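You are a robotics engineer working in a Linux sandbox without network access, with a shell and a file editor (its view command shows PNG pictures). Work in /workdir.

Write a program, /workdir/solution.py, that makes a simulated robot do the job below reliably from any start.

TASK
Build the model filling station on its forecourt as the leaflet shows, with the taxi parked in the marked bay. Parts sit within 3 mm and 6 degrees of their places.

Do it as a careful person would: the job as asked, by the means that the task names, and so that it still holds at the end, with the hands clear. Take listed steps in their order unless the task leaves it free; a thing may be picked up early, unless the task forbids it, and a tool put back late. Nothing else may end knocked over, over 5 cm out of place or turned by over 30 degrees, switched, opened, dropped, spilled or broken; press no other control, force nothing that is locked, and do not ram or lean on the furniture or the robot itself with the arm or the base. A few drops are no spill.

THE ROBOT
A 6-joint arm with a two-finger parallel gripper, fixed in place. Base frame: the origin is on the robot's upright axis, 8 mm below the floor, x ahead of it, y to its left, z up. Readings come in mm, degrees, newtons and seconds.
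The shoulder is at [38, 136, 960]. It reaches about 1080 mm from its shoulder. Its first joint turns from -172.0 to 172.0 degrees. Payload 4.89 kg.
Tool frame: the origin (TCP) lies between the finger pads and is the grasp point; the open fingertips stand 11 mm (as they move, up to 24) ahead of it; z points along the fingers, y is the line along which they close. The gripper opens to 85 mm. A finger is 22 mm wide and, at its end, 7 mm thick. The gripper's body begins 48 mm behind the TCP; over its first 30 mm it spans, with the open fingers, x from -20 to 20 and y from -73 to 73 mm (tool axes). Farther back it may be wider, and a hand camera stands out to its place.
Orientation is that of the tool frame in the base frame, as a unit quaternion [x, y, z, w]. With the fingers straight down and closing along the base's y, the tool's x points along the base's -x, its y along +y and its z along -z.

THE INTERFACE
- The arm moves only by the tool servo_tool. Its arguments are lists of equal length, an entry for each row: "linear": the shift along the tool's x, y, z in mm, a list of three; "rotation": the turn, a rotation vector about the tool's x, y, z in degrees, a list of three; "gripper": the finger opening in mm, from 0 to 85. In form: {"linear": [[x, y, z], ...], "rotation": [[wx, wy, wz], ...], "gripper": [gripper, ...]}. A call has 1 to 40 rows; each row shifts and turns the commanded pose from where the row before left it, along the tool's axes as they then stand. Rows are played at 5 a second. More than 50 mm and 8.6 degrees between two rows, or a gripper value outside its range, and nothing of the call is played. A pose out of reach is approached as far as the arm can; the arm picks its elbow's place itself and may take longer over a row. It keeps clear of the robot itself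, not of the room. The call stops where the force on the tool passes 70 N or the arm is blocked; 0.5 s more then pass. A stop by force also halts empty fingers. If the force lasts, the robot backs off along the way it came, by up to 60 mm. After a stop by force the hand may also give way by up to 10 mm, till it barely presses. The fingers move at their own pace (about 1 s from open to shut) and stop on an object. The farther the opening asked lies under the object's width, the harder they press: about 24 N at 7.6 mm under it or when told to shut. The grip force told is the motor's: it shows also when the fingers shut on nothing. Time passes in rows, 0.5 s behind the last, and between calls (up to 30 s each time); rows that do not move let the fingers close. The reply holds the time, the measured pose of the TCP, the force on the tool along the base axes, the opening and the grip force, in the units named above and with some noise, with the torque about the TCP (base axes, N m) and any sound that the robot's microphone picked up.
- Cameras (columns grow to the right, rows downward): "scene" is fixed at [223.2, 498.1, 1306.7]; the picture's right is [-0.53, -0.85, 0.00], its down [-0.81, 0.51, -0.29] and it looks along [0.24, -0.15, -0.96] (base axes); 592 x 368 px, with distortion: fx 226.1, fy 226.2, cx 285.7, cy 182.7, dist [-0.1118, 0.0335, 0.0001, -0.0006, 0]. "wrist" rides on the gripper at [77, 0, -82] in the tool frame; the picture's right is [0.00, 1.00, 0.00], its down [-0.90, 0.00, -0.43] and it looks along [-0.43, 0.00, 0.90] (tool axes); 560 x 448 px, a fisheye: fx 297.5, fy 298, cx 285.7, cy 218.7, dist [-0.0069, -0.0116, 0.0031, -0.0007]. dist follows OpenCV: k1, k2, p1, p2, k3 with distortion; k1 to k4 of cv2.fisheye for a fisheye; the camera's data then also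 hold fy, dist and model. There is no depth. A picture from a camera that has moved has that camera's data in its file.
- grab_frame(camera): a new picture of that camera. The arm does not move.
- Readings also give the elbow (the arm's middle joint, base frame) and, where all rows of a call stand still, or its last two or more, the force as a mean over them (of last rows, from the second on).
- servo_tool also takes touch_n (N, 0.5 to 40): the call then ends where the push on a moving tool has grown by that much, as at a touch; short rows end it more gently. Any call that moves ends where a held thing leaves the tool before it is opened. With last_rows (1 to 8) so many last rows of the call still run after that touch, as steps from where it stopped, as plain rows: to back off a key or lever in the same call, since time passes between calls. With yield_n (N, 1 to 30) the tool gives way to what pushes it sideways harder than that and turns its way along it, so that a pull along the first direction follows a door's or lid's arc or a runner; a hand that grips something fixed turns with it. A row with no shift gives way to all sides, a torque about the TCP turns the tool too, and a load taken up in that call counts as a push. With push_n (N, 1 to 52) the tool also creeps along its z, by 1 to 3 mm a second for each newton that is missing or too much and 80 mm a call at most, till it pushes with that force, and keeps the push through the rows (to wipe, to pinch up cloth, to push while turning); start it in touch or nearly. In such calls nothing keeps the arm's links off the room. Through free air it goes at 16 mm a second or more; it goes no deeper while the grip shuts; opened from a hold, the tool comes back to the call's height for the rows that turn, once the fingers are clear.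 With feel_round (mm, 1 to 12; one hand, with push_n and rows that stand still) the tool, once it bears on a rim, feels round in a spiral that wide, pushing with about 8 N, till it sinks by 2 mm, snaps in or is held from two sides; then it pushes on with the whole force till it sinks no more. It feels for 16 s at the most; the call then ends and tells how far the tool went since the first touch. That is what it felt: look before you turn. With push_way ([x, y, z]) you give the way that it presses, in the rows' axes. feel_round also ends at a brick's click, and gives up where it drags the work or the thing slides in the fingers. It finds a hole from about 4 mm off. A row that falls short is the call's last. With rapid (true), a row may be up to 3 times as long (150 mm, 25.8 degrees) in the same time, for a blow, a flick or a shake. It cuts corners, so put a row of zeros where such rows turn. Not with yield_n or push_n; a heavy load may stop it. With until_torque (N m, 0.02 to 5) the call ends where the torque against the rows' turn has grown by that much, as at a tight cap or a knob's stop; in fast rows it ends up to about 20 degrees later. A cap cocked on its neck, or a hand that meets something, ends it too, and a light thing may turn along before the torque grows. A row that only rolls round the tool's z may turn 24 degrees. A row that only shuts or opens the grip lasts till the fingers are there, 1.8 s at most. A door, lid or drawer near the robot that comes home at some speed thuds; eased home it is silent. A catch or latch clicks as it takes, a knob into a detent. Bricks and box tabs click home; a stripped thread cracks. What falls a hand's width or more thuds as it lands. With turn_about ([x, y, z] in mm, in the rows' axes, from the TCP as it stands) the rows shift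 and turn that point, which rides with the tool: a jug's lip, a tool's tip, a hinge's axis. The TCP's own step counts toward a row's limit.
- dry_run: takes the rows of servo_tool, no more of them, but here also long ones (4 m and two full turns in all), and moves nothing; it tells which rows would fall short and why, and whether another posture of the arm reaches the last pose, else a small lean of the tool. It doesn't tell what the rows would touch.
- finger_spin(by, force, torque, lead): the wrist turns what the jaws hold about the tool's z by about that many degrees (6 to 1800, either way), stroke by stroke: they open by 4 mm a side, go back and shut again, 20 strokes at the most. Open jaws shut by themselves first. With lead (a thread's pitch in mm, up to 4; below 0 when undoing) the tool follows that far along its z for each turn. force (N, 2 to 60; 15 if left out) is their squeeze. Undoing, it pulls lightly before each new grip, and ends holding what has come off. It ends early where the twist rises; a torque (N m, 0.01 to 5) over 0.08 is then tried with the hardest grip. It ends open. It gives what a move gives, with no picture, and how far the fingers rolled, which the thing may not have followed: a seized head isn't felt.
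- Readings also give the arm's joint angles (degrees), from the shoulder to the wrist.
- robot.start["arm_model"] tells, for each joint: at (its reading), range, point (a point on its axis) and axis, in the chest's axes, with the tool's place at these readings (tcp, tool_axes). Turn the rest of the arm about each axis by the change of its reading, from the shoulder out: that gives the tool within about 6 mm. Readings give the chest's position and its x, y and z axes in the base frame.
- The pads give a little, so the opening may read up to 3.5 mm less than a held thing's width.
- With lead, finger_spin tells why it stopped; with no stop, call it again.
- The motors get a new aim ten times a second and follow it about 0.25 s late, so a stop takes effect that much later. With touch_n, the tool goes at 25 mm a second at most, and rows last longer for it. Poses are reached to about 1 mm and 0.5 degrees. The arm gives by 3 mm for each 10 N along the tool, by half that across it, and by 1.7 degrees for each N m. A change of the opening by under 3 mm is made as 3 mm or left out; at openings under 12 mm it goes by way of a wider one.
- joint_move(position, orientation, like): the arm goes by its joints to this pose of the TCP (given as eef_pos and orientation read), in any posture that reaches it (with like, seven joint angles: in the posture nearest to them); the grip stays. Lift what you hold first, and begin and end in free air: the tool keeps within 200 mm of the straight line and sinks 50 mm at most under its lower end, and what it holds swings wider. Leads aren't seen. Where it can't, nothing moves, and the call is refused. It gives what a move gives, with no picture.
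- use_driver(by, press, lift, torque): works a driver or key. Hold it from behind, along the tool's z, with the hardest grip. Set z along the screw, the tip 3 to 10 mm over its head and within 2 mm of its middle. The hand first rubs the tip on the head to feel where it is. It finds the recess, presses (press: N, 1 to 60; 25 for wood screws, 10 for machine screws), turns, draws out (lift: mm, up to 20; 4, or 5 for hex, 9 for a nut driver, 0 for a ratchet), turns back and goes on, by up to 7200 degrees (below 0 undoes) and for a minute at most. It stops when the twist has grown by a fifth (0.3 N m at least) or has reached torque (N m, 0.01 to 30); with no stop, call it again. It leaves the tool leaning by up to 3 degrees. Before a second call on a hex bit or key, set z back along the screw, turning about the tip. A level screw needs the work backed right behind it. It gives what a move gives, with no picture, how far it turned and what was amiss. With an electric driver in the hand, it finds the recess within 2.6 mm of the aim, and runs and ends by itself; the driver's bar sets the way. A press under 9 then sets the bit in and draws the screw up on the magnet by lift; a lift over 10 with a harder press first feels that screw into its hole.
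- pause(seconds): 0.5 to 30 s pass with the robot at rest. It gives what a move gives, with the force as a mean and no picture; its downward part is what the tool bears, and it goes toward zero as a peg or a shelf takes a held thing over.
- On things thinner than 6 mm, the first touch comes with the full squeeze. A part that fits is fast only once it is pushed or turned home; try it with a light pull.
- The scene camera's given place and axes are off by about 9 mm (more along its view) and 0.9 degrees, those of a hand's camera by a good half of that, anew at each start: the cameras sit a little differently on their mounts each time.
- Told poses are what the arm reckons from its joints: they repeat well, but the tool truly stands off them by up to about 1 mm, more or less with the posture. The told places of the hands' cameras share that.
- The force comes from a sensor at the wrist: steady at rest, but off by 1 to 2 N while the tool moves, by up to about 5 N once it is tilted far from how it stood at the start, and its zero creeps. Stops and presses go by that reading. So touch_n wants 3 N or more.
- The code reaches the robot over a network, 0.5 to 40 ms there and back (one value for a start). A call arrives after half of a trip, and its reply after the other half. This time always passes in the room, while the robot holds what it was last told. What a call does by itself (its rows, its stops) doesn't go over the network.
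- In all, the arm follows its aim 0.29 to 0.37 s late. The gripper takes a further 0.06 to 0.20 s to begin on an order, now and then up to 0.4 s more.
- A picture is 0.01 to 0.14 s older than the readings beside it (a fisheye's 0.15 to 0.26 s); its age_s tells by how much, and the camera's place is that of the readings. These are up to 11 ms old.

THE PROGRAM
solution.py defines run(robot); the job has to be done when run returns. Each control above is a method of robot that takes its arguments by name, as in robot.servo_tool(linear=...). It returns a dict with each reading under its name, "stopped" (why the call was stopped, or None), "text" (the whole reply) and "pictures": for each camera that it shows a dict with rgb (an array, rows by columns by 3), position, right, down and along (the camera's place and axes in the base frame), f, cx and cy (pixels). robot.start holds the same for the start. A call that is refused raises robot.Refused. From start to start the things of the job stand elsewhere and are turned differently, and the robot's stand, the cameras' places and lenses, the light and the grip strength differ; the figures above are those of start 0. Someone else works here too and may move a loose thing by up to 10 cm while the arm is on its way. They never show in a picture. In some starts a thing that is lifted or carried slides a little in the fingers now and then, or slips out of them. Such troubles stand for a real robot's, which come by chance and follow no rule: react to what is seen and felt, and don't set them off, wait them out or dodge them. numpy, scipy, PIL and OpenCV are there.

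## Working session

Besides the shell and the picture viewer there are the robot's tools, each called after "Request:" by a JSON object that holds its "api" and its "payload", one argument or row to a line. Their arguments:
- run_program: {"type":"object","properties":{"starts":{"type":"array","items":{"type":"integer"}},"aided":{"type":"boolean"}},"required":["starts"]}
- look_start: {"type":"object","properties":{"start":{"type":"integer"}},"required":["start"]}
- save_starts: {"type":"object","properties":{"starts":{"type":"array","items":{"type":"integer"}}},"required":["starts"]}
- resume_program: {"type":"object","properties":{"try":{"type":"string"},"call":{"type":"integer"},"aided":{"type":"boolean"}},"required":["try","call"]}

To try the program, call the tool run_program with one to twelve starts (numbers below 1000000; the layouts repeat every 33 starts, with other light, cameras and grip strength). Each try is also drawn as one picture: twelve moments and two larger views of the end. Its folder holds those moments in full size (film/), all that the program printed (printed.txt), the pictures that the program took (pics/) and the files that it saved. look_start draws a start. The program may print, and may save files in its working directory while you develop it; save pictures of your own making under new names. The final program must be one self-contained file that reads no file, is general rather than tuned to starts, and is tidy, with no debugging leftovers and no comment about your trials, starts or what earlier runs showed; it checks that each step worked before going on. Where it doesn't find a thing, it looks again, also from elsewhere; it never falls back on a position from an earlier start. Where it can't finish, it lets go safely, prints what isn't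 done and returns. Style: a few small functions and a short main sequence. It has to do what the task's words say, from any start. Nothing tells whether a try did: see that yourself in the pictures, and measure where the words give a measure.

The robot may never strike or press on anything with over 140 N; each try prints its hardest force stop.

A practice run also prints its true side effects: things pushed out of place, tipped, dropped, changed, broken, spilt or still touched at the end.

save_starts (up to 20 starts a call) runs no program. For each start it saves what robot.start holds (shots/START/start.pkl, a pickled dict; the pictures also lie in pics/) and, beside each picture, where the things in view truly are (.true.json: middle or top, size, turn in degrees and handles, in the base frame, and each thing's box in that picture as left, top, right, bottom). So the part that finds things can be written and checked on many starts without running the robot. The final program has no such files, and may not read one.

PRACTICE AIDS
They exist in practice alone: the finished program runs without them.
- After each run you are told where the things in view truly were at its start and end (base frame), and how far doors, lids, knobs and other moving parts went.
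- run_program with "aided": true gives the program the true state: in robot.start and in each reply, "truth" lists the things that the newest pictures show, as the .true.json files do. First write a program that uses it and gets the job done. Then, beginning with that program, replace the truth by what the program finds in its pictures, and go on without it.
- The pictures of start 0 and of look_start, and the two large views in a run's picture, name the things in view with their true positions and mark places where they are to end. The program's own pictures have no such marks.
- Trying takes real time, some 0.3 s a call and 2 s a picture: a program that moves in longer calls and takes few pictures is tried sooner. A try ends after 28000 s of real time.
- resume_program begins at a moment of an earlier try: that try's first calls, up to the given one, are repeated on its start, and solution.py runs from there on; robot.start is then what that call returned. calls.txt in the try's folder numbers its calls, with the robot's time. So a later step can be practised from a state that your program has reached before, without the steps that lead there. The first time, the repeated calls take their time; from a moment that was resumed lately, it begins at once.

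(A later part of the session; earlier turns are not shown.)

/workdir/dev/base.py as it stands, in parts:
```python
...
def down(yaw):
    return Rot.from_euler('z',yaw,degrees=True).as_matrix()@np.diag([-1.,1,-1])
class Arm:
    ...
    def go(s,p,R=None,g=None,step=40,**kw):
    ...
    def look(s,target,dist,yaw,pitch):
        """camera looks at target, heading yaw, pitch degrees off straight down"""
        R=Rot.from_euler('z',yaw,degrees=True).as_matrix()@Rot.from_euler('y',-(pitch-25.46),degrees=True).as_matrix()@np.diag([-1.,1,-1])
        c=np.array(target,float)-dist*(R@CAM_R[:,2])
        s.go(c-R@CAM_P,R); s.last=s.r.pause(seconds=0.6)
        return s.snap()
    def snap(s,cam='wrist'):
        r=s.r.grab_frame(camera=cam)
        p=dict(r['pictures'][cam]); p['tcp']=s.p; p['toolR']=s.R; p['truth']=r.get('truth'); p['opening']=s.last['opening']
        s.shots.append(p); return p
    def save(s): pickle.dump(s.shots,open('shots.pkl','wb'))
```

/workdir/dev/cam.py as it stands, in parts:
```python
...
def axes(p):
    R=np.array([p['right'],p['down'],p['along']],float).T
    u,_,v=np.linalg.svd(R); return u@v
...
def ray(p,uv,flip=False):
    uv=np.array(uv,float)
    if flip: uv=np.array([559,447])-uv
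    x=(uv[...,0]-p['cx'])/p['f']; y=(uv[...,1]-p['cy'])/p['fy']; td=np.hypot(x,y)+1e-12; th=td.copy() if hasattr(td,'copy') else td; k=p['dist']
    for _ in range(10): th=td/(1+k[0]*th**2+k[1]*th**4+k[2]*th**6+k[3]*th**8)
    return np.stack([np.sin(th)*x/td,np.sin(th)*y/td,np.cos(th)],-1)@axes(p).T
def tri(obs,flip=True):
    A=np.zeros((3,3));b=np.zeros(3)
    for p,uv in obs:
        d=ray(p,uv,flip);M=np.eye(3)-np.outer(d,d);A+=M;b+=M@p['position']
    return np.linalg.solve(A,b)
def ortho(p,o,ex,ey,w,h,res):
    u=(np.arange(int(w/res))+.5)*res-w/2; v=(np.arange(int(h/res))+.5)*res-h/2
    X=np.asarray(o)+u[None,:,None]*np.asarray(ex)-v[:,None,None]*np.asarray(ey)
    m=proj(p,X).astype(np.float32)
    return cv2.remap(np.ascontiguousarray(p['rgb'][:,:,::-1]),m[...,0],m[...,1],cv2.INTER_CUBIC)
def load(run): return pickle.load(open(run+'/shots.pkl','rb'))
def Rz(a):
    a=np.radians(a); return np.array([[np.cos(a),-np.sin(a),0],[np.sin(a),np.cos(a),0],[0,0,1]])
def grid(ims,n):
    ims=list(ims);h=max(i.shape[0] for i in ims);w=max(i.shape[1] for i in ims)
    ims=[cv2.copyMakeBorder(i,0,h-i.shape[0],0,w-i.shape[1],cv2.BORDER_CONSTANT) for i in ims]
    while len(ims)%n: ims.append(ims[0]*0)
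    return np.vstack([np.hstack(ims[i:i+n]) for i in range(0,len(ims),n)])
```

View /workdir/dev/m.png

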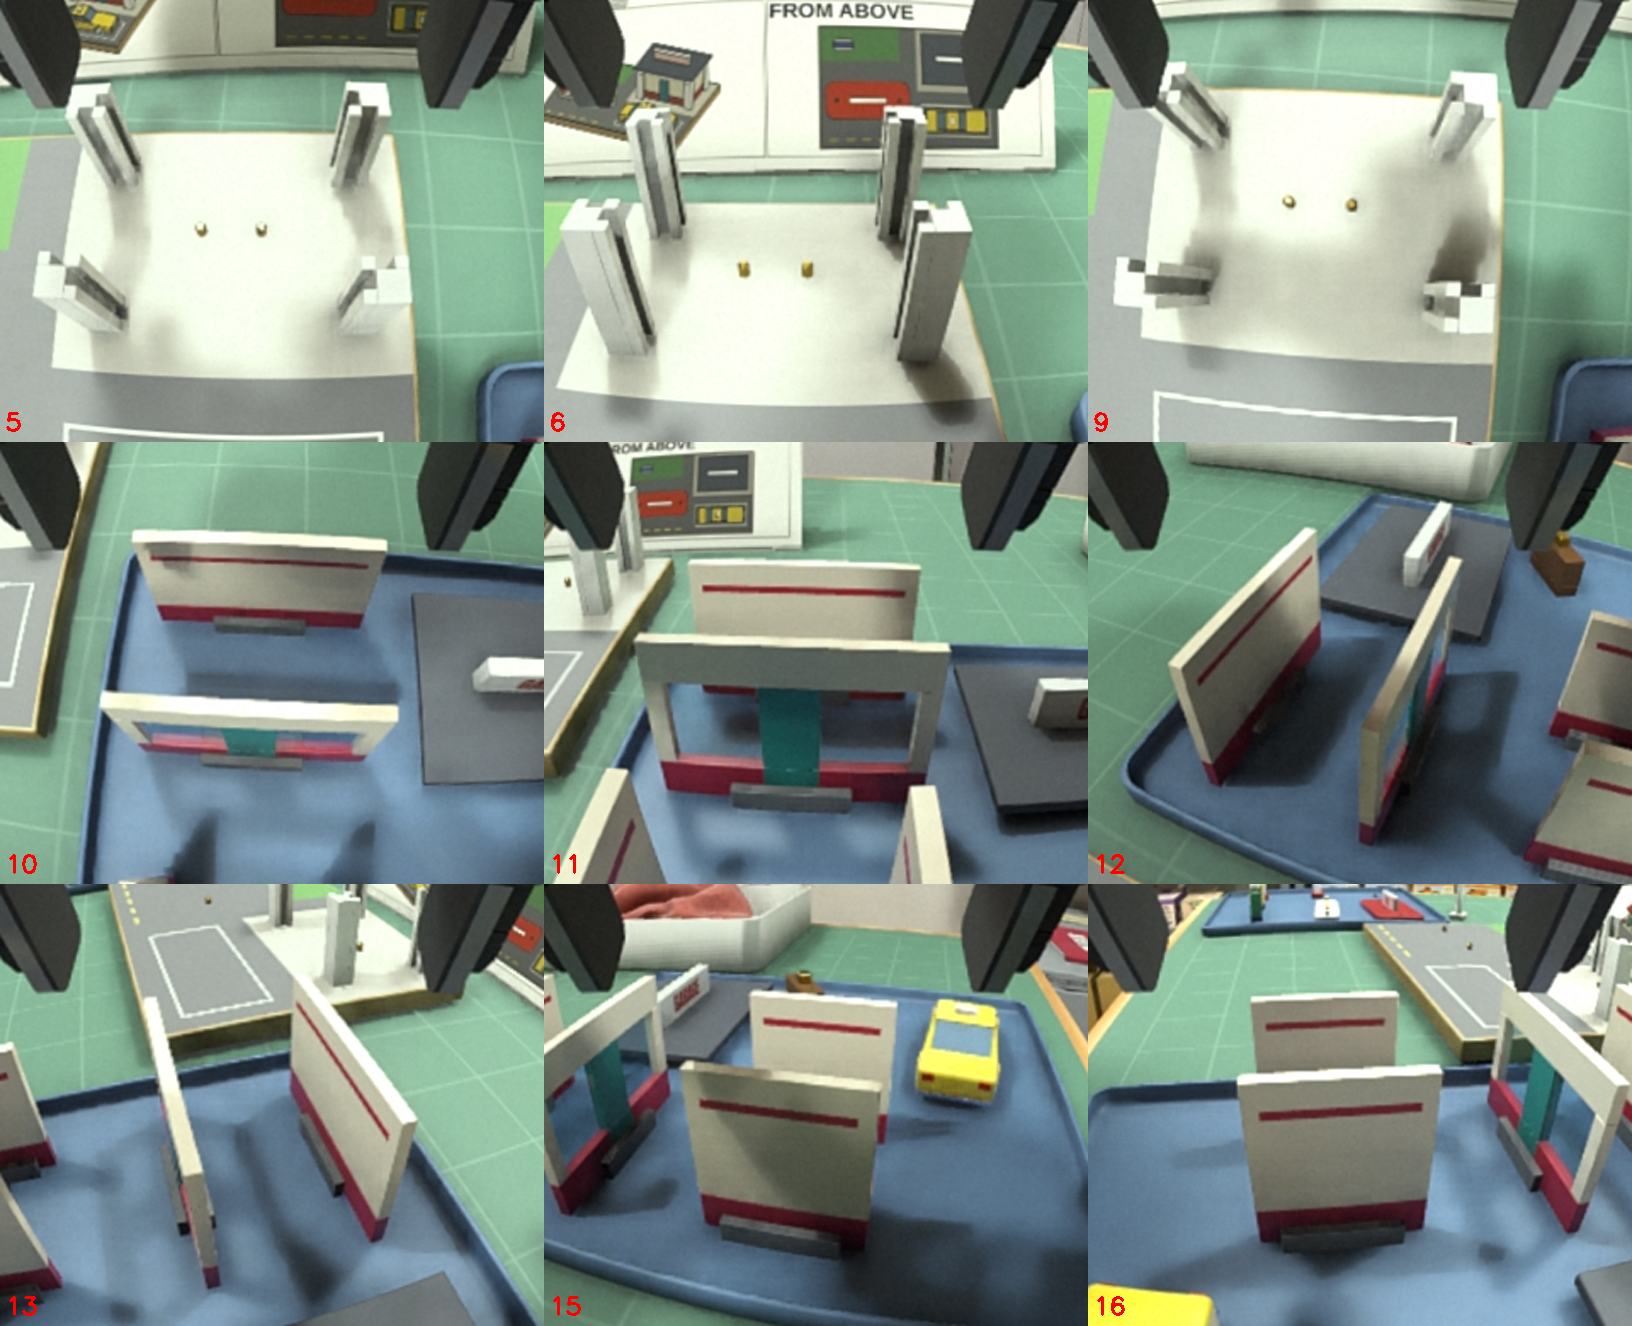

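View /workdir/dev/m2.png

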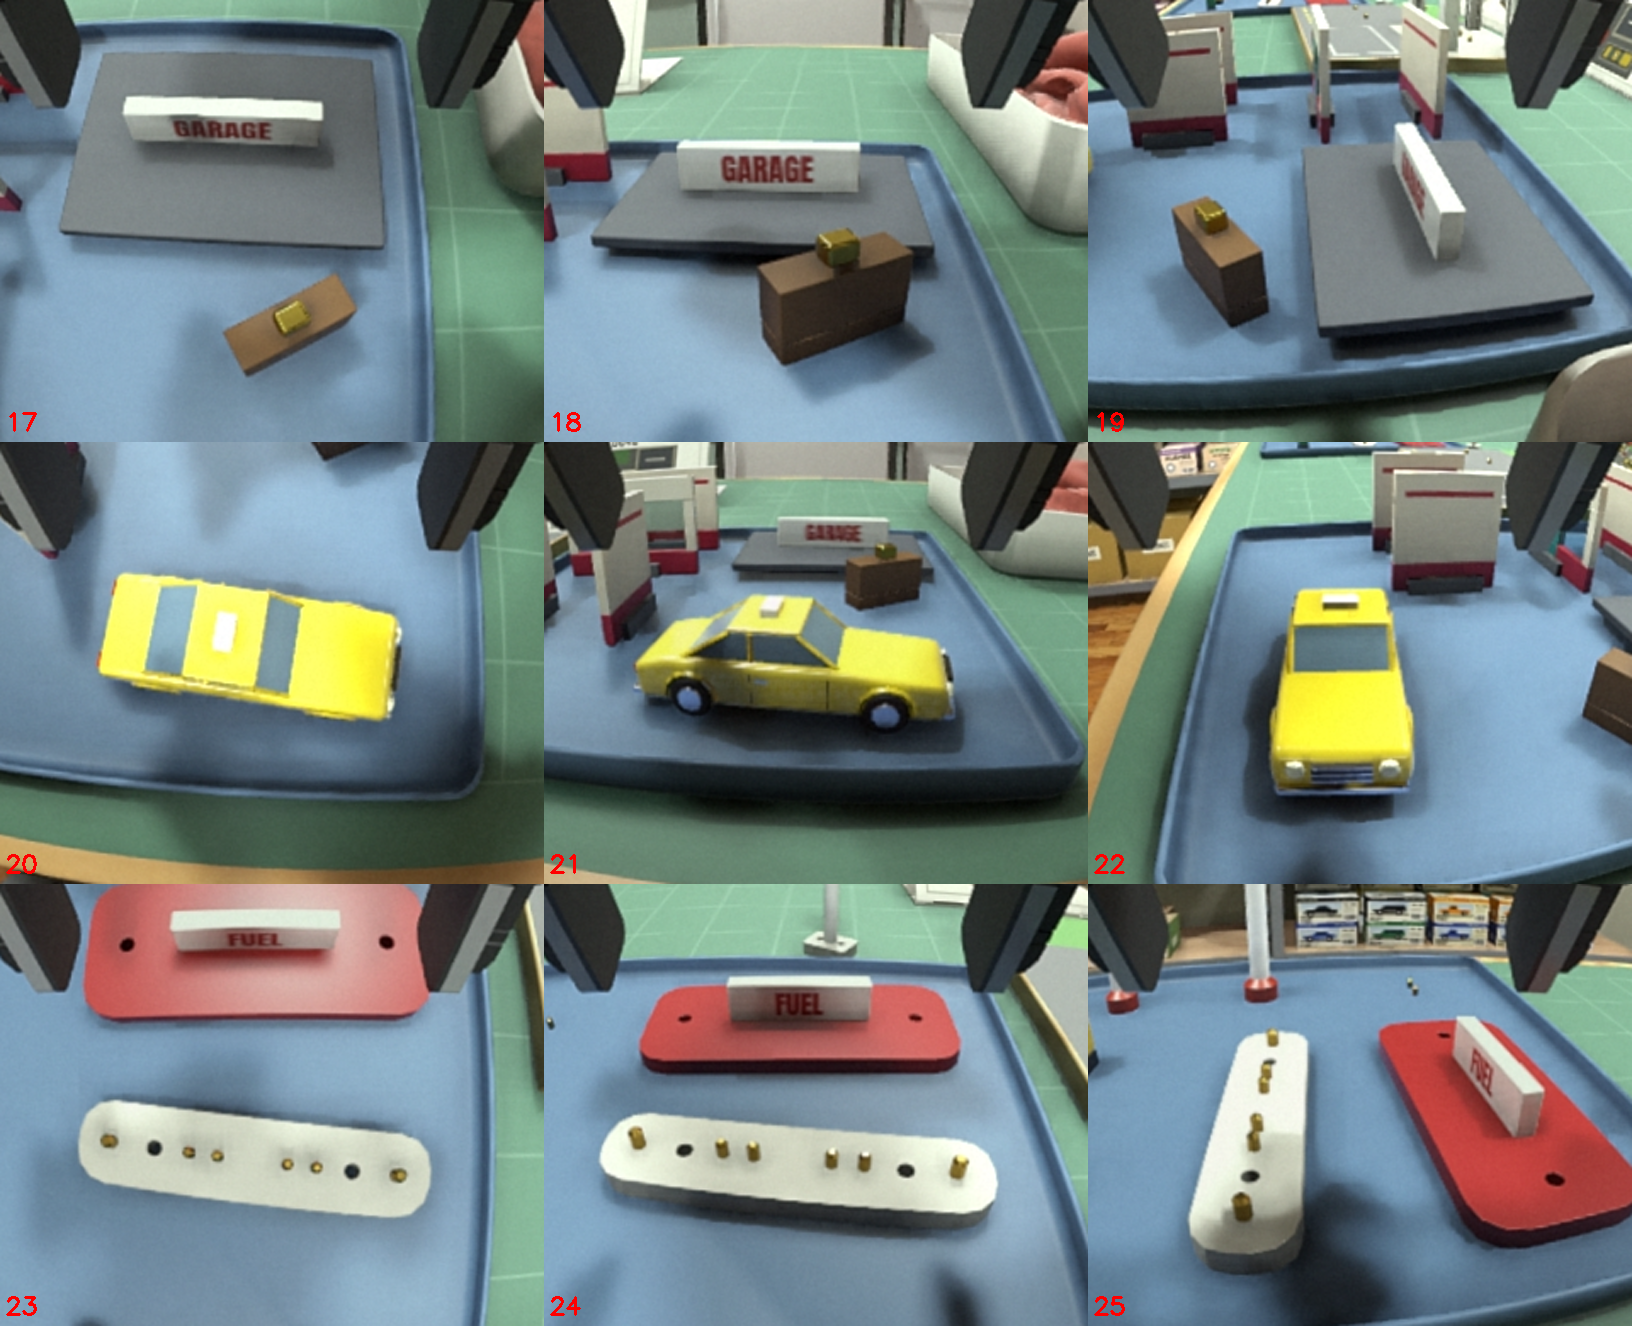

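View /workdir/dev/m3.png

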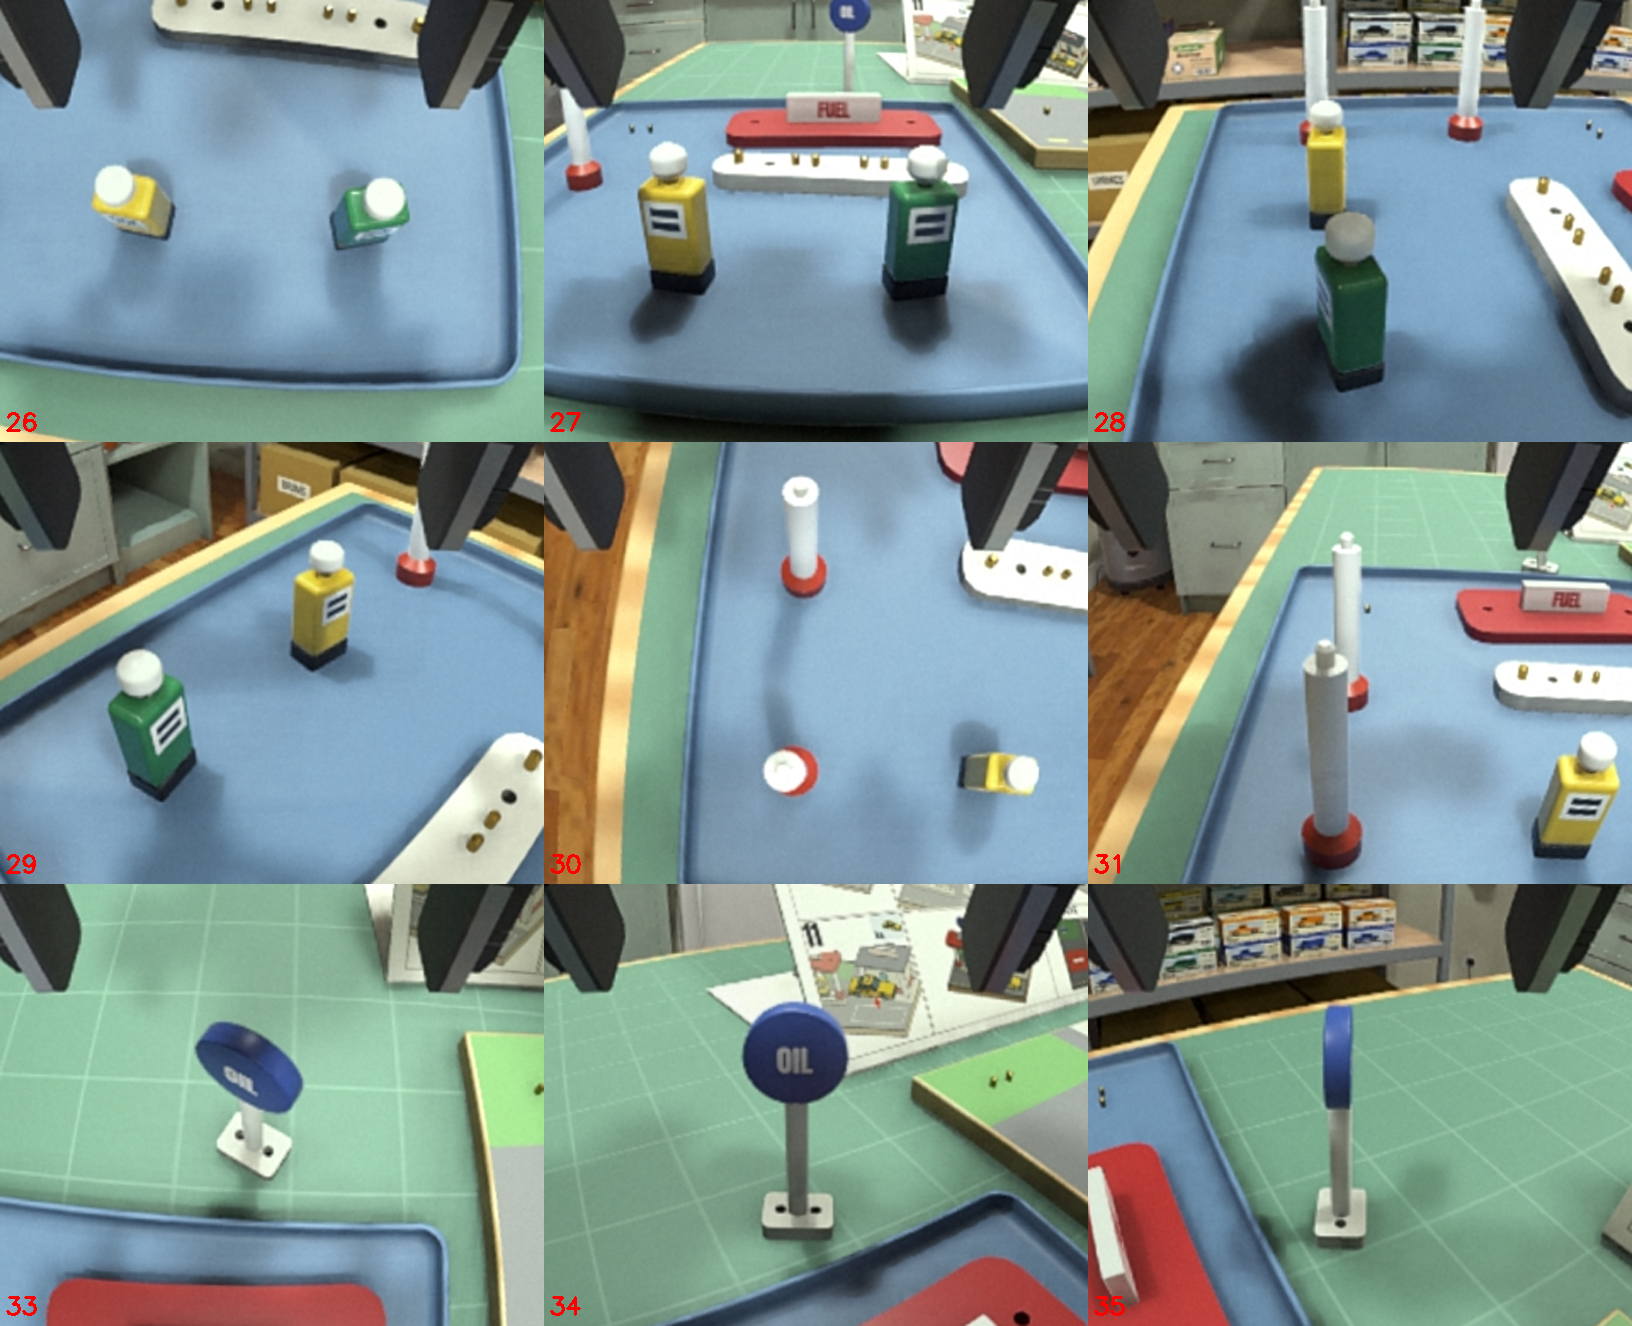

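```bash
cd /workdir/dev; cat > ba0.py <<'E'
from cam import *
from scipy.spatial.transform import Rotation as Rot
from scipy.optimize import least_squares
S=load('../runs/005_start0')[:37]+load('../runs/004_start0')
P=np.array([s['toolR'].T@(s['position']-s['tcp']) for s in S]);print(P.mean(0),P.std(0))
Rm=Rot.from_matrix([s['toolR'].T@axes(s) for s in S]);print(np.round(Rm.mean().as_matrix(),5),(Rm.mean().inv()*Rm).as_rotvec(degrees=True).std(0))
G=np.array([cv2.cvtColor(s['rgb'],cv2.COLOR_RGB2GRAY) for s in S])
mask=(np.median(G,0)>85).astype(np.uint8); mask=cv2.erode(mask,np.ones((15,15)))
sift=cv2.SIFT_create(contrastThreshold=0.02)
K=[sift.detectAndCompute(g,mask) for g in G]
U=[np.array([k.pt for k in kp])-0.25 for kp,_ in K]
M=[]
bf=cv2.BFMatcher()
for i in range(len(S)):
  for j in range(i):
    b=S[i]['position']-S[j]['position']
    if np.linalg.norm(b)>350: continue
    m=np.array([(a.queryIdx,a.trainIdx) for a,c in bf.knnMatch(K[i][1],K[j][1],k=2) if a.distance<.7*c.distance and K[i][0][a.queryIdx].size<8])
    if len(m)<8: continue
    r1,r2=ray(S[i],U[i][m[:,0]]),ray(S[j],U[j][m[:,1]])
    n=np.cross(r1,b);n/=np.linalg.norm(n,axis=1)[:,None]
    ok=abs((n*r2).sum(1))<.05
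    M+=[(i,j,*U[i][a],*U[j][c]) for a,c in m[ok]]
M=np.array(M);print(len(M));I=M[:,0].astype(int);J=M[:,1].astype(int)
Rs=np.array([axes(s) for s in S]);Ps=np.array([s['position'] for s in S])
def res(x):
    x=np.r_[x,np.zeros(12-len(x))]
    c=dict(S[0],right=[1,0,0],down=[0,1,0],along=[0,0,1]);c['f']+=x[6];c['fy']+=x[7];c['cx']+=x[8];c['cy']+=x[9];c['dist']=c['dist']+[x[10],x[11],0,0]
    R=Rs@Rot.from_rotvec(x[3:6],degrees=True).as_matrix();P=Ps+Rs@x[:3]
    r1=np.einsum('nij,nj->ni',R[I],ray(c,M[:,2:4]));r2=np.einsum('nij,nj->ni',R[J],ray(c,M[:,4:6]))
    b=P[I]-P[J];n1=np.cross(r1,b);n2=np.cross(r2,b)
    return (n1*r2).sum(1)/np.sqrt((n1**2).sum(1)+(n2**2).sum(1))*297
np.set_printoptions(suppress=True,precision=3)
print(np.median(abs(res(np.zeros(6)))))
for n in (6,10,12):
    r=least_squares(res,np.zeros(n),loss='soft_l1',f_scale=.5)
    r=least_squares(res,r.x,loss='cauchy',f_scale=.5);print(r.x,np.median(abs(r.fun)))
ims=[pickle.load(open(f'../shots/{s}/start.pkl','rb'))['pictures']['wrist']['rgb'][::-1,::-1,::-1][:230] for s in (1,2,3,4,5,6,8)]
S=load('../runs/005_start0')
cv2.imwrite('m.png',grid(ims+[s['rgb'][::-1,::-1,::-1][:230] for s in S[36:]],3))
E
python3 ba0.py
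```

```text
[ 76.8421094    0.43748974 -81.07808642] [0.17627115 0.18538309 0.17481309]
[[ 6.4000e-04 -9.0262e-01 -4.3043e-01]
 [ 1.0000e+00  6.1000e-04  2.1000e-04]
 [ 7.0000e-05 -4.3043e-01  9.0262e-01]] [0.04644818 0.05077781 0.04595082]
16311
1.2720081924298428
[-5.653  0.708 -0.464  0.49  -0.326 -0.306] 0.3168050978545295
[-5.694  0.575 -0.555  0.529 -0.448 -0.306  0.274  0.017 -0.652 -0.161] 0.31708870194283906
[-5.7    0.558 -0.619  0.512 -0.445 -0.305  0.423  0.157 -0.642 -0.117
 -0.    -0.001] 0.31582566736696943
```

View /workdir/dev/m.png

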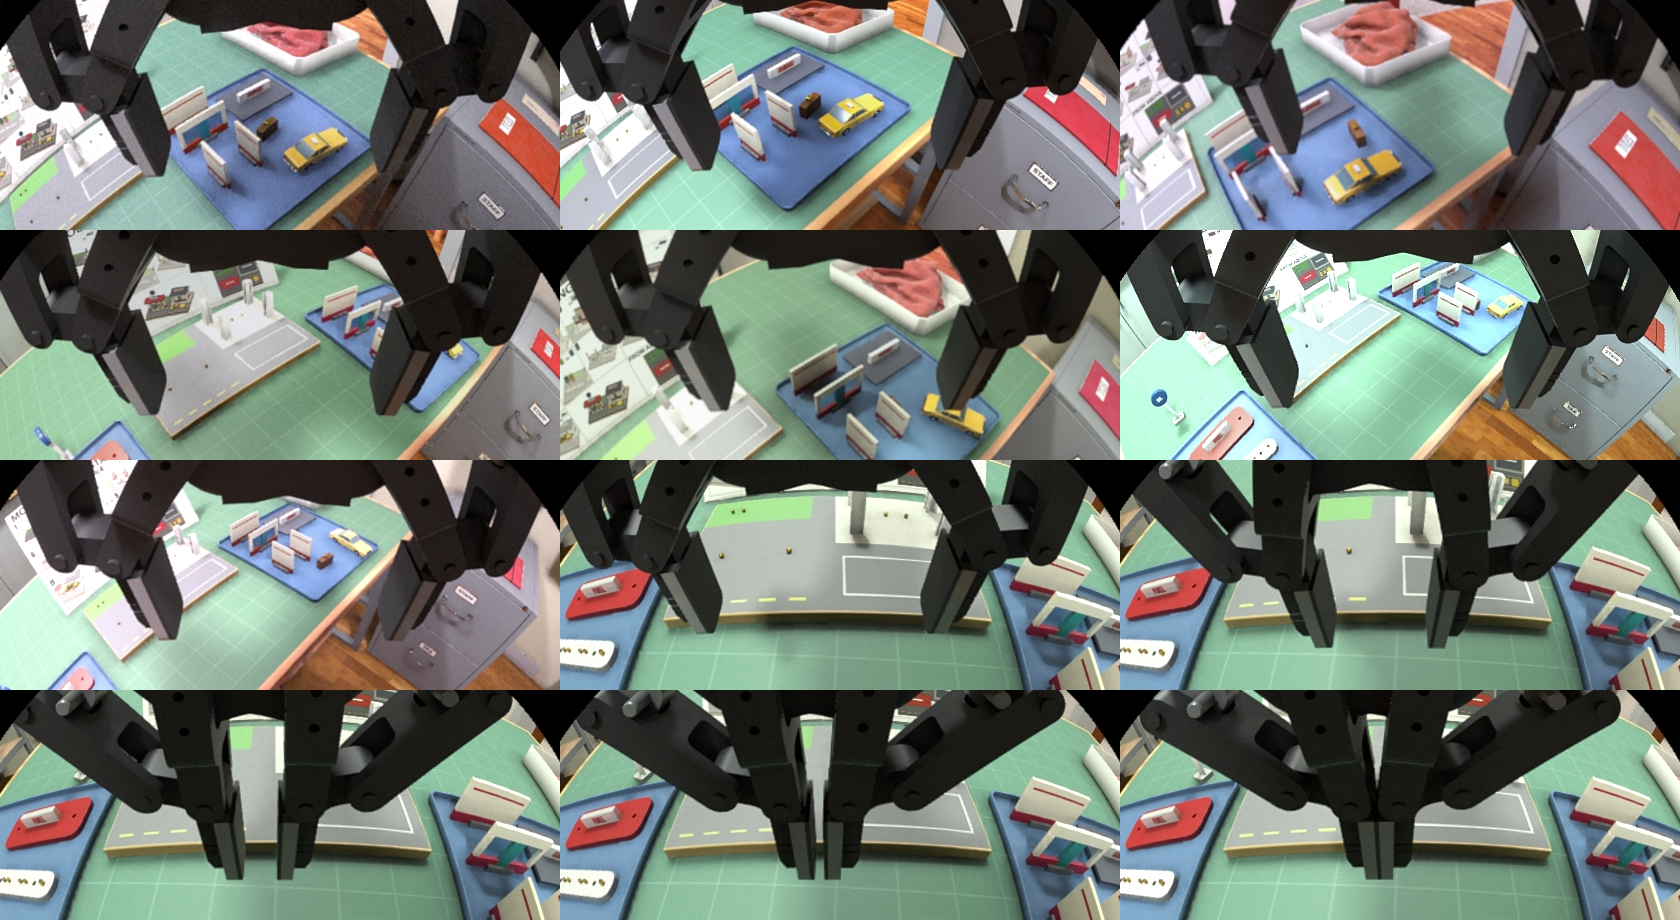

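```bash
cd /workdir/dev; cat >> cam.py <<'E'
def load0(run='../runs/005_start0',x=(-5.653,0.708,-0.464,0.49,-0.326,-0.306)):
    from scipy.spatial.transform import Rotation as Rot
    S=load(run)
    for s in S:
        R=axes(s); s['position']=s['position']+R@np.array(x[:3]); R=R@Rot.from_rotvec(x[3:],degrees=True).as_matrix()
        s['right'],s['down'],s['along']=R.T
    return S
E
cat > meas.py <<'E'
from cam import *
np.set_printoptions(suppress=True,precision=1)
S=load0()
def cell(i,order,u,v):
    k=order.index(i); return (S[i],((u-544*(k%3)+.5)/1.7-.5+115,(v-442*(k//3)+.5)/1.7-.5+110))
A=[5,6,9,10,11,12,13,15,16];B=[17,18,19,20,21,22,23,24,25];C=[26,27,28,29,30,31,33,34,35]
def T(name,c,yaw,order,*obs):
    print(name,Rz(yaw).T@(tri([cell(i,order,u,v) for i,u,v in obs])-c))
def Pl(name,c,yaw,order,i,ax,val,*uvs):
    out=[]
    for u,v in uvs:
        p,uv=cell(i,order,u,v);d=Rz(yaw).T@ray(p,uv,True);o=Rz(yaw).T@(p['position']-c)
        out.append(o+d*(val-o[ax])/d[ax])
    print(name,*out)
F=[590,554,748]
T('slab corner',F,-43,A,(5,52,367),(6,557,387),(9,1141,337))
T('post top',F,-43,A,(5,388,84),(6,927,108),(9,1497,73))
T('post top',F,-43,A,(5,35,292),(6,562,227),(9,1115,304))
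T('peg',F,-43,A,(5,261,229),(6,807,269),(9,1352,205))
Pl('post',F,-43,A,9,2,70,(1497,73),(1449,72),(1497,118),(1115,304),(1115,259),(1160,306))
c=[807,246,752]
T('roof corner',c,-45,B,(17,384,245),(18,934,246),(19,1319,326))
T('roof board',c,-45,B,(17,323,114),(18,860,150),(19,1441,213))
T('roof board',c,-45,B,(17,322,101),(18,859,142),(19,1465,211))
Pl('roof side',c,-45,B,19,0,60,(1319,326),(1319,335))
c=[774,175,752]
T('counter',c,165,B,(17,246,373),(18,779,293),(19,1228,262))
T('till',c,165,B,(17,311,316),(18,860,238),(19,1216,200))
Pl('till',c,165,B,17,2,31,(311,316),(300,299),(275,311),(286,330))
c=[309,643,752]
T('hole',c,-49,B,(23,352,1171),(24,906,1170),(25,1250,1176))
T('hole',c,-49,B,(23,154,1148),(24,684,1150))
for a,b in [((109,1140),(637,1137)),((189,1152),(722,1149)),((217,1155),(753,1152)),((287,1164),(831,1159)),((317,1167),(865,1162)),((398,1175),(959,1167))]: T('ipeg',c,-49,B,(23,*a),(24,*b))
c=[366,704,752]
T('c hole',c,-42,B,(23,386,942),(24,915,1018),(25,1555,1179))
T('c board',c,-42,B,(23,340,925),(24,871,984),(25,1524,1099))
T('c board',c,-42,B,(23,339,910),(24,870,977),(25,1544,1095))
c=[263,562,752]
Pl('pump',c,-33,C,27,1,-7,(891,299),(947,294),(892,283),(950,277),(897,199),(958,196),(908,209),(951,205),(908,243),(949,240))
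Pl('globe',c,-33,C,27,1,0,(907,163),(947,163),(928,150),(927,183))
c=[150,676,752]
Pl('col',c,-45,C,31,1,0,(1302,832),(1362,832),(1312,826),(1350,826),(1303,664),(1348,664),(1315,648),(1335,648))
c=[439,759,748]
Pl('sign',c,106,C,34,1,0,(743,1053),(848,1053),(785,1110),(808,1110),(780,1209),(815,1210))
Pl('signfoot',c,106,C,34,1,10,(762,1224),(834,1224),(768,1240))
Pl('signth',c,106,C,35,0,0,(1323,1055),(1353,1055),(1329,1125),(1350,1125))
c=[676,134,752]
for n,*o in [('cab fr',(20,262,688),(21,801,634),(22,1295,621)),('cab fl',(20,268,593),(21,812,598),(22,1388,619)),('cab rr',(20,186,679),(21,731,630),(22,1299,591)),('ws r',(20,292,694),(21,838,665),(22,1295,671)),('ws l',(20,302,606),(21,845,626),(22,1389,670)),('nose r',(20,383,717),(21,944,690),(22,1283,748)),('nose l',(20,394,614),(21,938,640),(22,1402,746)),('tail r',(20,102,674),(21,638,662)),('rw r',(20,146,669),(21,693,654)),('sign',(20,231,652),(21,778,610),(22,1324,601))]: T(n,c,-51,B,*o)
R=Rz(-43)
im=ortho(S[0],np.array(F)+[0,0,12],R[:,0],R[:,1],320,220,.25)
for x in range(-150,151,10): cv2.line(im,((x+160)*4,0),((x+160)*4,18 if x%50==0 else 8),(0,0,255))
for y in range(-100,101,10): cv2.line(im,(0,(110-y)*4),(18 if y%50==0 else 8,(110-y)*4),(0,0,255))
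cv2.imwrite('m.png',im)
E
python3 meas.py
```

```text
slab corner [ 7.5 -6.9 14.6]
post top [133.6  86.6  67.5]
post top [23.  10.  68.8]
peg [89.2 51.9 16.7]
post [132.1  85.9  70. ] [117.3  84.7  70. ] [131.7  71.4  70. ] [23.8  9.8 70. ] [22.5 23.  70. ] [38.6 11.  70. ]
roof corner [ 59.2 -43.1   9.3]
roof board [35.8 -3.5 28.3]
roof board [35.8  3.4 28.4]
roof side [ 60.  -43.1  10.2] [ 60.  -43.2   6.8]
counter [14.3 -2.7  5.9]
till [-4.   1.3 31.4]
till [-4.4  2.7 31. ] [-4.  -3.3 31. ] [ 4.1 -3.5 31. ] [ 3.9  2.9 31. ]
hole [35.  -0.7  7.9]
hole [-35.1  -0.3   7.6]
ipeg [-51.2   0.3  10.7]
ipeg [-22.1  -0.2   9.9]
ipeg [-12.3  -0.    9.7]
ipeg [11.9 -0.4 10.1]
ipeg [22.3 -0.4  9.9]
ipeg [51.1 -0.6 10.6]
c hole [51.2 -1.2  6.7]
c board [30.2 -3.8 23.6]
c board [30.4  2.8 23.8]
pump [-10.7  -7.    0. ] [ 9.7 -7.  -1.2] [-11.   -7.    6.4] [ 9.7 -7.   5.8] [-11.8  -7.   36.2] [ 8.3 -7.  35.6] [-8.  -7.  32.6] [ 6.2 -7.  32.7] [-6.9 -7.  20.8] [ 7.2 -7.  20.3]
globe [-6.8  0.  44.6] [ 6.7  0.  43.8] [-0.2  0.  48.4] [ 0.5  0.  37.5]
col [-9.6  0.   5.7] [10.3  0.   7.1] [-6.1 -0.   9.2] [ 6.4  0.  10.2] [-5.4  0.  72.6] [ 5.9  0.  72.9] [-2.2  0.  77.3] [ 2.7  0.  77.5]
sign [16.6  0.  75.6] [-17.5   0.   76. ] [ 3.3  0.  53.7] [-4.6  0.  53.8] [6.6 0.  5.9] [-7.5  0.   5.7]
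signfoot [12.8 10.   7.2] [-14.9  10.    8.1] [11.  10.  -2.1]
signth [ 0.   5.7 76.3] [ 0.  -4.1 76.4] [ 0.   4.3 48.6] [ 0.  -3.1 48.8]
cab fr [  5.1 -15.7  31.1]
cab fl [ 3.5 14.4 31. ]
cab rr [-17.8 -16.2  31.1]
ws r [ 15.9 -15.3  20.4]
ws l [15.5 14.4 20.4]
nose r [ 48.3 -17.8  16.5]
nose l [48.7 15.9 17.6]
tail r [-49.8 -19.5  18.2]
rw r [-32.6 -15.1  20.5]
sign [-4.7 -6.3 33.9]
```

View /workdir/dev/m.png

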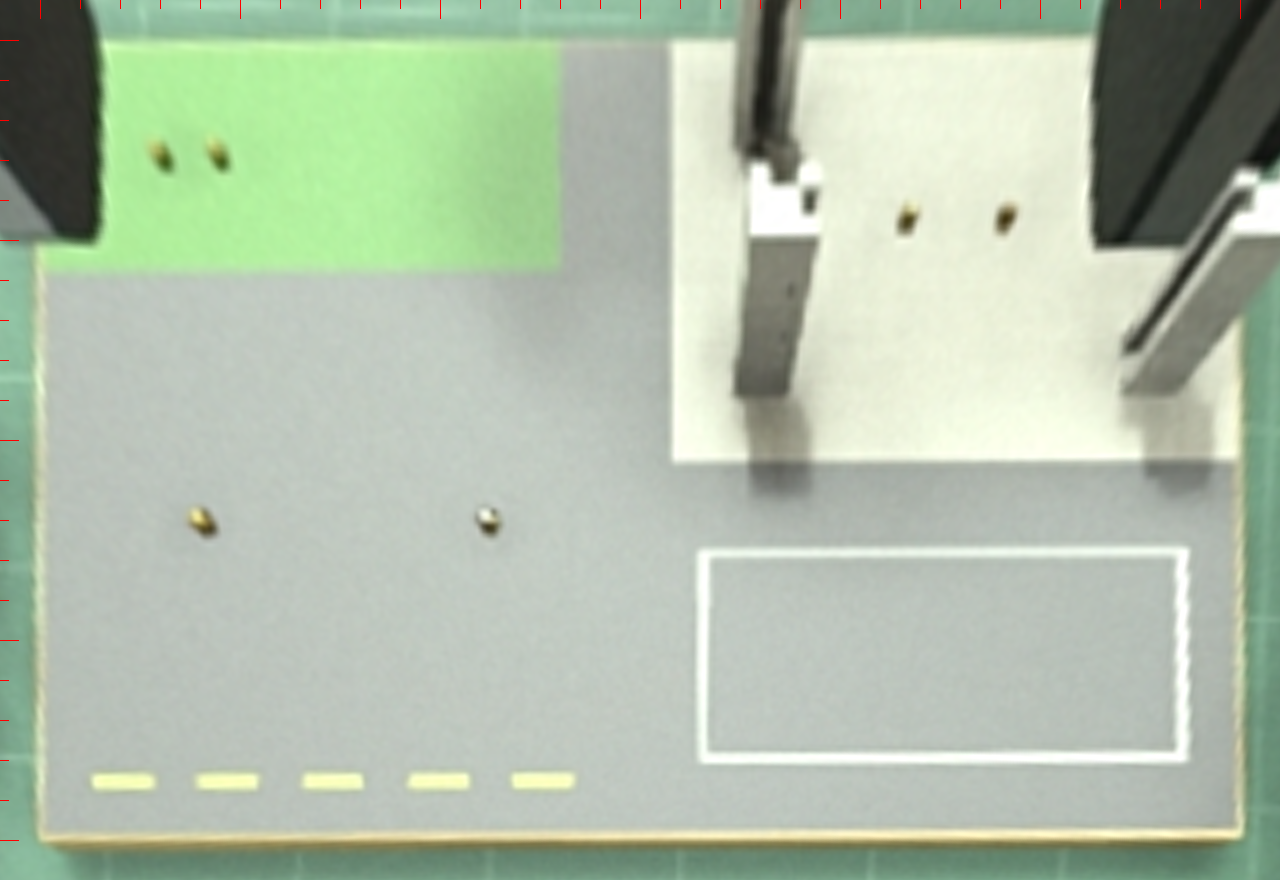

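```bash
cd /workdir/dev; cat > reach.py <<'E'
from cam import *
import json
np.set_printoptions(suppress=True,precision=0)
for s in range(16):
    d=pickle.load(open(f'../shots/{s}/start.pkl','rb'))
    T=json.load(open(f'../shots/{s}/pics/000_scene.true.json'))['things']
    F=T[0];m=d['arm_model'];P=np.array(m['point']);A=np.array(m['axis'])
    C=np.array(d['chest axes']).T
    o=np.array(d['chest position'])+C@P[0]
    perp=lambda v:np.linalg.norm(v-A[1]*(v@A[1]))
    D=lambda x,y:np.linalg.norm((np.array(F['centre'])+Rz(F['yaw'])@[x,y,0]-o)[:2])
    far=max(T[1:],key=lambda t:np.linalg.norm((np.array(t['centre'])-o)[:2]))
    print(s,o,d['chest axes'][0],round(perp(P[3]-P[1])),round(perp(P[4]-P[3])),'table',F['foot_top_z'][0],'back wall',round(D(78,81)),'sign',round(D(-112,70)),'rwall',round(D(128,48)),far['name'],round(np.linalg.norm((np.array(far['centre'])-o)[:2])), 'robot in F',Rz(F['yaw']).T@(o-F['centre']),np.round(d['joint angles']))
E
python3 reach.py
```

```text
0 [ 60.   0. 960.] [1.0, 0.0, 0.0] 425 392 table 748.0 back wall 852 sign 843 rwall 826 pole sign 848 robot in F [ -10. -766.  177.] [  9. -14.   0. 118. 104.  90.   9.]
1 [ 60.   0. 960.] [1.0, 0.0, 0.0] 425 392 table 746.0 back wall 873 sign 900 rwall 836 pole sign 1018 robot in F [ 161. -788.  179.] [ 24. -14.   0. 118. 104.  90.  24.]
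2 [ 60.   0. 960.] [1.0, 0.0, 0.0] 425 392 table 748.0 back wall 891 sign 891 rwall 862 pole sign 931 robot in F [  33. -809.  177.] [ 12.  -9.   0. 120. 111.  90.  12.]
3 [ 60.  -0. 960.] [1.0, -0.0002, 0.0] 425 392 table 733.0 back wall 915 sign 918 rwall 885 forecourt canopy 997 robot in F [  51. -834.  192.] [ -6.   2.   0. 109. 111.  90.  -6.]
4 [ 60.   0. 960.] [1.0, 0.0004, 0.0] 425 392 table 731.0 back wall 869 sign 866 rwall 840 pole sign 858 robot in F [  23. -786.  194.] [ 43.   3.   0. 106. 109.  90.  43.]
5 [ 60.  -0. 960.] [1.0, 0.0, 0.0] 425 392 table 734.0 back wall 860 sign 857 rwall 832 forecourt canopy 956 robot in F [  20. -777.  191.] [ 19.   3.   0. 102. 105.  90.  19.]
6 [ 60.   0. 960.] [1.0, -0.0003, 0.0] 425 392 table 745.0 back wall 911 sign 914 rwall 881 pole sign 982 robot in F [  49. -830.  180.] [ 62.   2.   0. 100. 102.  90.  62.]
7 [ 60.  -0. 960.] [1.0, -0.0001, 0.0] 425 392 table 740.0 back wall 957 sign 973 rwall 923 pole sign 1014 robot in F [ 120. -875.  185.] [ 84.   5.   0. 101. 106.  90.  84.]
8 [ 60.   0. 960.] [1.0, 0.0, 0.0] 425 392 table 742.0 back wall 923 sign 938 rwall 890 pole sign 969 robot in F [ 109. -841.  183.] [ 56.  -7.   0. 104.  97.  90.  56.]
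9 [ 60.  -0. 960.] [1.0, -0.0001, 0.0] 425 392 table 737.0 back wall 897 sign 860 rwall 879 forecourt canopy 863 robot in F [-139. -790.  188.] [ 15.   1.   0. 106. 107.  90.  15.]
10 [ 60.   0. 960.] [1.0, 0.0, 0.0] 425 392 table 742.0 back wall 942 sign 976 rwall 903 pole sign 1014 robot in F [ 211. -851.  183.] [ 34.  -9.   0. 106.  97.  90.  34.]
11 [ 60.   0. 960.] [1.0, 0.0, 0.0] 425 392 table 734.0 back wall 980 sign 976 rwall 952 forecourt canopy 1043 robot in F [  16. -897.  191.] [ 76.  13.   0.  96. 109.  90.  76.]
12 [ 60.   0. 960.] [1.0, 0.0, 0.0] 425 392 table 739.0 back wall 956 sign 957 rwall 927 pole sign 1037 robot in F [  41. -875.  186.] [ 18. -10.   0. 112. 102.  90.  18.]
13 [ 60.   0. 960.] [1.0, 0.0002, 0.0] 425 392 table 743.0 back wall 908 sign 918 rwall 876 forecourt canopy 1024 robot in F [  82. -827.  182.] [ 46.  11.   0.  97. 107.  90.  46.]
14 [ 60.   0. 960.] [1.0, 0.0, 0.0] 425 392 table 732.0 back wall 966 sign 963 rwall 937 pole sign 986 robot in F [  24. -883.  193.] [61. 14.  0. 84. 98. 90. 61.]
15 [ 60.   0. 960.] [1.0, 0.0003, 0.0] 425 392 table 738.0 back wall 957 sign 959 rwall 927 pole sign 1027 robot in F [  51. -875.  187.] [ -7.   8.   0. 103. 111.  90.  -7.]
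```

```bash
cd /workdir; cat > dev/e4.py <<'E'
def run(robot):
    a=Arm(robot)
    T=[t for t in robot.start['truth'] if t['name']=='model forecourt'][0]
    F=np.array(T['centre'])-[0,0,35]; yaw=T['yaw']
    Rf=Rot.from_euler('z',yaw,degrees=True).as_matrix()
    W=lambda x,y,z: F+Rf@np.array([x,y,z])
    a.go(W(0,-150,200),down(yaw+90))
    for i in range(3):
        a.last=robot.pause(seconds=.5); print('pause',np.round(a.p-W(0,-150,200),2),a.last['orientation'])
    p0=a.p;R0=a.R
    for l,w in [([0,0,0],[0,0,0]),([0,0,0],[0,0,0]),([.3,0,0],[0,0,0]),([.3,0,0],[0,0,0]),([.3,0,0],[0,0,0]),([-.3,0,0],[0,0,0]),([-.3,0,0],[0,0,0]),([-.3,0,0],[0,0,0]),([0,.3,0],[0,0,0]),([0,.3,0],[0,0,0]),([0,-.3,0],[0,0,0]),([0,-.3,0],[0,0,0]),([0,0,0],[0,0,.3]),([0,0,0],[0,0,.3]),([0,0,0],[0,0,-.3]),([0,0,0],[0,0,-.3]),([0,0,10],[0,0,0]),([0,0,10],[0,0,0]),([0,0,-20],[0,0,0])]:
        a.last=robot.servo_tool(linear=[l,[0,0,0]],rotation=[w,[0,0,0]],gripper=[85,85])
        print(l,w,np.round(R0.T@(a.p-p0),1),np.round(Rot.from_matrix(R0.T@a.R).as_rotvec(degrees=True),1))
    R=Rot.from_euler('z',yaw+90,degrees=True).as_matrix()@Rot.from_euler('y',-15,degrees=True).as_matrix()@np.diag([-1.,1,-1])
    a.go(W(30.5,12,120),R,g=45)
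    a.go(W(30.5,12,68),R,step=15)
    a.go(a.p,R,g=0); print(a.last['opening'],a.last['finger_force'],a.last['contact_force'])
    for i in range(1,5):
        a.go(W(30.5,12-20*i,68),R,step=5,touch_n=15); print(a.last['contact_force'],a.last['torque'])
        if a.last['stopped']: break
    a.go(a.p,R,g=45)
    a.go(a.p+[0,0,120],R)
    a.snap()
E
cat dev/base.py dev/e4.py > solution.py
```

```text
(no output)
```

Request:
{"api": "run_program", "payload": {
  "starts": [11],
  "aided": true
}}

```text
start 11: the program ran to its end; ended at 43 s after 33 calls; force stops 0; side effects: none; picture: runs/006_start11/film.png
truly, at the start (base frame, mm): model forecourt middle [737.0, 589.0, 769.0], turned -50.0 degrees; shop counter middle [875.0, 170.0, 753.0], turned 84.0 degrees; long wall middle [871.0, 377.0, 769.0], turned -49.0 degrees; window wall middle [825.0, 338.0, 769.0], turned -49.0 degrees; short wall middle [745.0, 309.0, 769.0], turned -49.0 degrees; short wall middle [784.0, 263.0, 769.0], turned -49.0 degrees; shop roof middle [931.0, 260.0, 753.0], turned -49.0 degrees; pump island middle [455.0, 689.0, 746.0], turned -52.0 degrees; green pump middle [405.0, 611.0, 763.0], turned -36.0 degrees; yellow pump middle [352.0, 671.0, 763.0], turned -56.0 degrees; canopy column middle [362.0, 787.0, 778.0], turned -48.0 degrees; canopy column middle [298.0, 730.0, 778.0], turned -48.0 degrees; forecourt canopy middle [582.0, 903.0, 747.0], turned 120.0 degrees; pole sign middle [617.0, 774.0, 781.0], turned 100.0 degrees; model taxi middle [741.0, 190.0, 755.0], turned -43.0 degrees
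truly, at the end (base frame, mm): model forecourt middle [677.0, 538.0, 769.0], turned -51.0 degrees; shop counter middle [875.0, 170.0, 753.0], turned 84.0 degrees; long wall middle [871.0, 377.0, 769.0], turned -49.0 degrees; window wall middle [825.0, 338.0, 769.0], turned -49.0 degrees; short wall middle [745.0, 309.0, 769.0], turned -49.0 degrees; short wall middle [784.0, 263.0, 769.0], turned -49.0 degrees; shop roof middle [931.0, 260.0, 753.0], turned -49.0 degrees; pump island middle [455.0, 689.0, 746.0], turned -52.0 degrees; green pump middle [405.0, 611.0, 763.0], turned -36.0 degrees; yellow pump middle [352.0, 671.0, 763.0], turned -56.0 degrees; canopy column middle [362.0, 787.0, 778.0], turned -48.0 degrees; canopy column middle [298.0, 730.0, 778.0], turned -48.0 degrees; forecourt canopy middle [582.0, 903.0, 747.0], turned 120.0 degrees; pole sign middle [617.0, 774.0, 781.0], turned 100.0 degrees; model taxi middle [741.0, 190.0, 755.0], turned -43.0 degrees; model filling station leaflet middle [897.0, 784.0, 866.0], turned -50.0 degrees
pause [-0.29 -0.28 -0.7 ] [-0.342, 0.94, -0.001, -0.001]
pause [-0.29 -0.28 -0.7 ] [-0.342, 0.94, -0.001, -0.001]
pause [-0.29 -0.28 -0.7 ] [-0.342, 0.94, -0.001, -0.001]
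[0, 0, 0] [0, 0, 0] [0. 0. 0.] [0. 0. 0.]
[0, 0, 0] [0, 0, 0] [0. 0. 0.] [0. 0. 0.]
[0.3, 0, 0] [0, 0, 0] [0. 0. 0.] [0. 0. 0.]
[0.3, 0, 0] [0, 0, 0] [0. 0. 0.] [0. 0. 0.]
[0.3, 0, 0] [0, 0, 0] [ 1.3 -0.   0.2] [0. 0. 0.]
[-0.3, 0, 0] [0, 0, 0] [ 0.4  0.  -0.1] [0. 0. 0.]
[-0.3, 0, 0] [0, 0, 0] [ 0.3 -0.  -0.1] [0. 0. 0.]
[-0.3, 0, 0] [0, 0, 0] [ 0.4  0.  -0.1] [0. 0. 0.]
[0, 0.3, 0] [0, 0, 0] [ 0.3 -0.  -0.1] [0. 0. 0.]
[0, 0.3, 0] [0, 0, 0] [-0.5  0.8  0.3] [0. 0. 0.]
[0, -0.3, 0] [0, 0, 0] [-0.5  0.8  0.3] [0. 0. 0.]
[0, -0.3, 0] [0, 0, 0] [0.3 0.1 0.1] [0. 0. 0.]
[0, 0, 0] [0, 0, 0.3] [0.3 0.1 0.1] [0. 0. 0.]
[0, 0, 0] [0, 0, 0.3] [0.3 0.1 0.1] [-0.   0.   0.5]
[0, 0, 0] [0, 0, -0.3] [0.3 0.1 0.1] [-0.   0.   0.5]
[0, 0, 0] [0, 0, -0.3] [0.3 0.1 0.1] [0. 0. 0.]
[0, 0, 10] [0, 0, 0] [-0.   0.  10.1] [0. 0. 0.]
[0, 0, 10] [0, 0, 0] [ 0.  -0.1 20.1] [0. 0. 0.]
[0, 0, -20] [0, 0, 0] [ 0.1 -0.   0.2] [0. 0. 0.]
14.1 41.8 [-0.9, 1.7, 0.9]
[1.1, 3.0, 0.5] [-0.04, -0.05, -0.16]
[-0.5, 1.5, -0.1] [-0.27, -0.08, -0.08]
[0.3, 0.2, 0.4] [-0.07, -0.03, 0.02]
[0.1, 1.1, 0.1] [-0.17, -0.06, -0.07]
```

```bash
cd /workdir; cat > dev/e5.py <<'E'
def run(robot):
    a=Arm(robot)
    T=[t for t in robot.start['truth'] if t['name']=='model forecourt'][0]
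    F=np.array(T['centre'])-[0,0,35]; yaw=T['yaw']
    Rf=Rot.from_euler('z',yaw,degrees=True).as_matrix()
    W=lambda x,y,z: F+Rf@np.array([x,y,z])
    Y=yaw+90
    for t,d,y,p in [((0,-40,14),400,0,30),((0,-20,14),260,0,25),((0,-40,14),250,75,28),((0,-20,14),240,0,55),((0,-40,14),250,-75,28),((20,-30,14),200,0,25),
        ((320,-190,0),330,0,28),((320,-40,0),330,-15,38),((-320,-170,0),330,10,28),((-320,30,0),330,20,42)]:
        a.look(W(*t),d,Y+y,p)
    a.look(W(0,170,90),260,Y,65)
    a.shots[0]['truth0']=robot.start['truth']
    a.save()
E
cat dev/base.py dev/e5.py > solution.py
```

```text
(no output)
```

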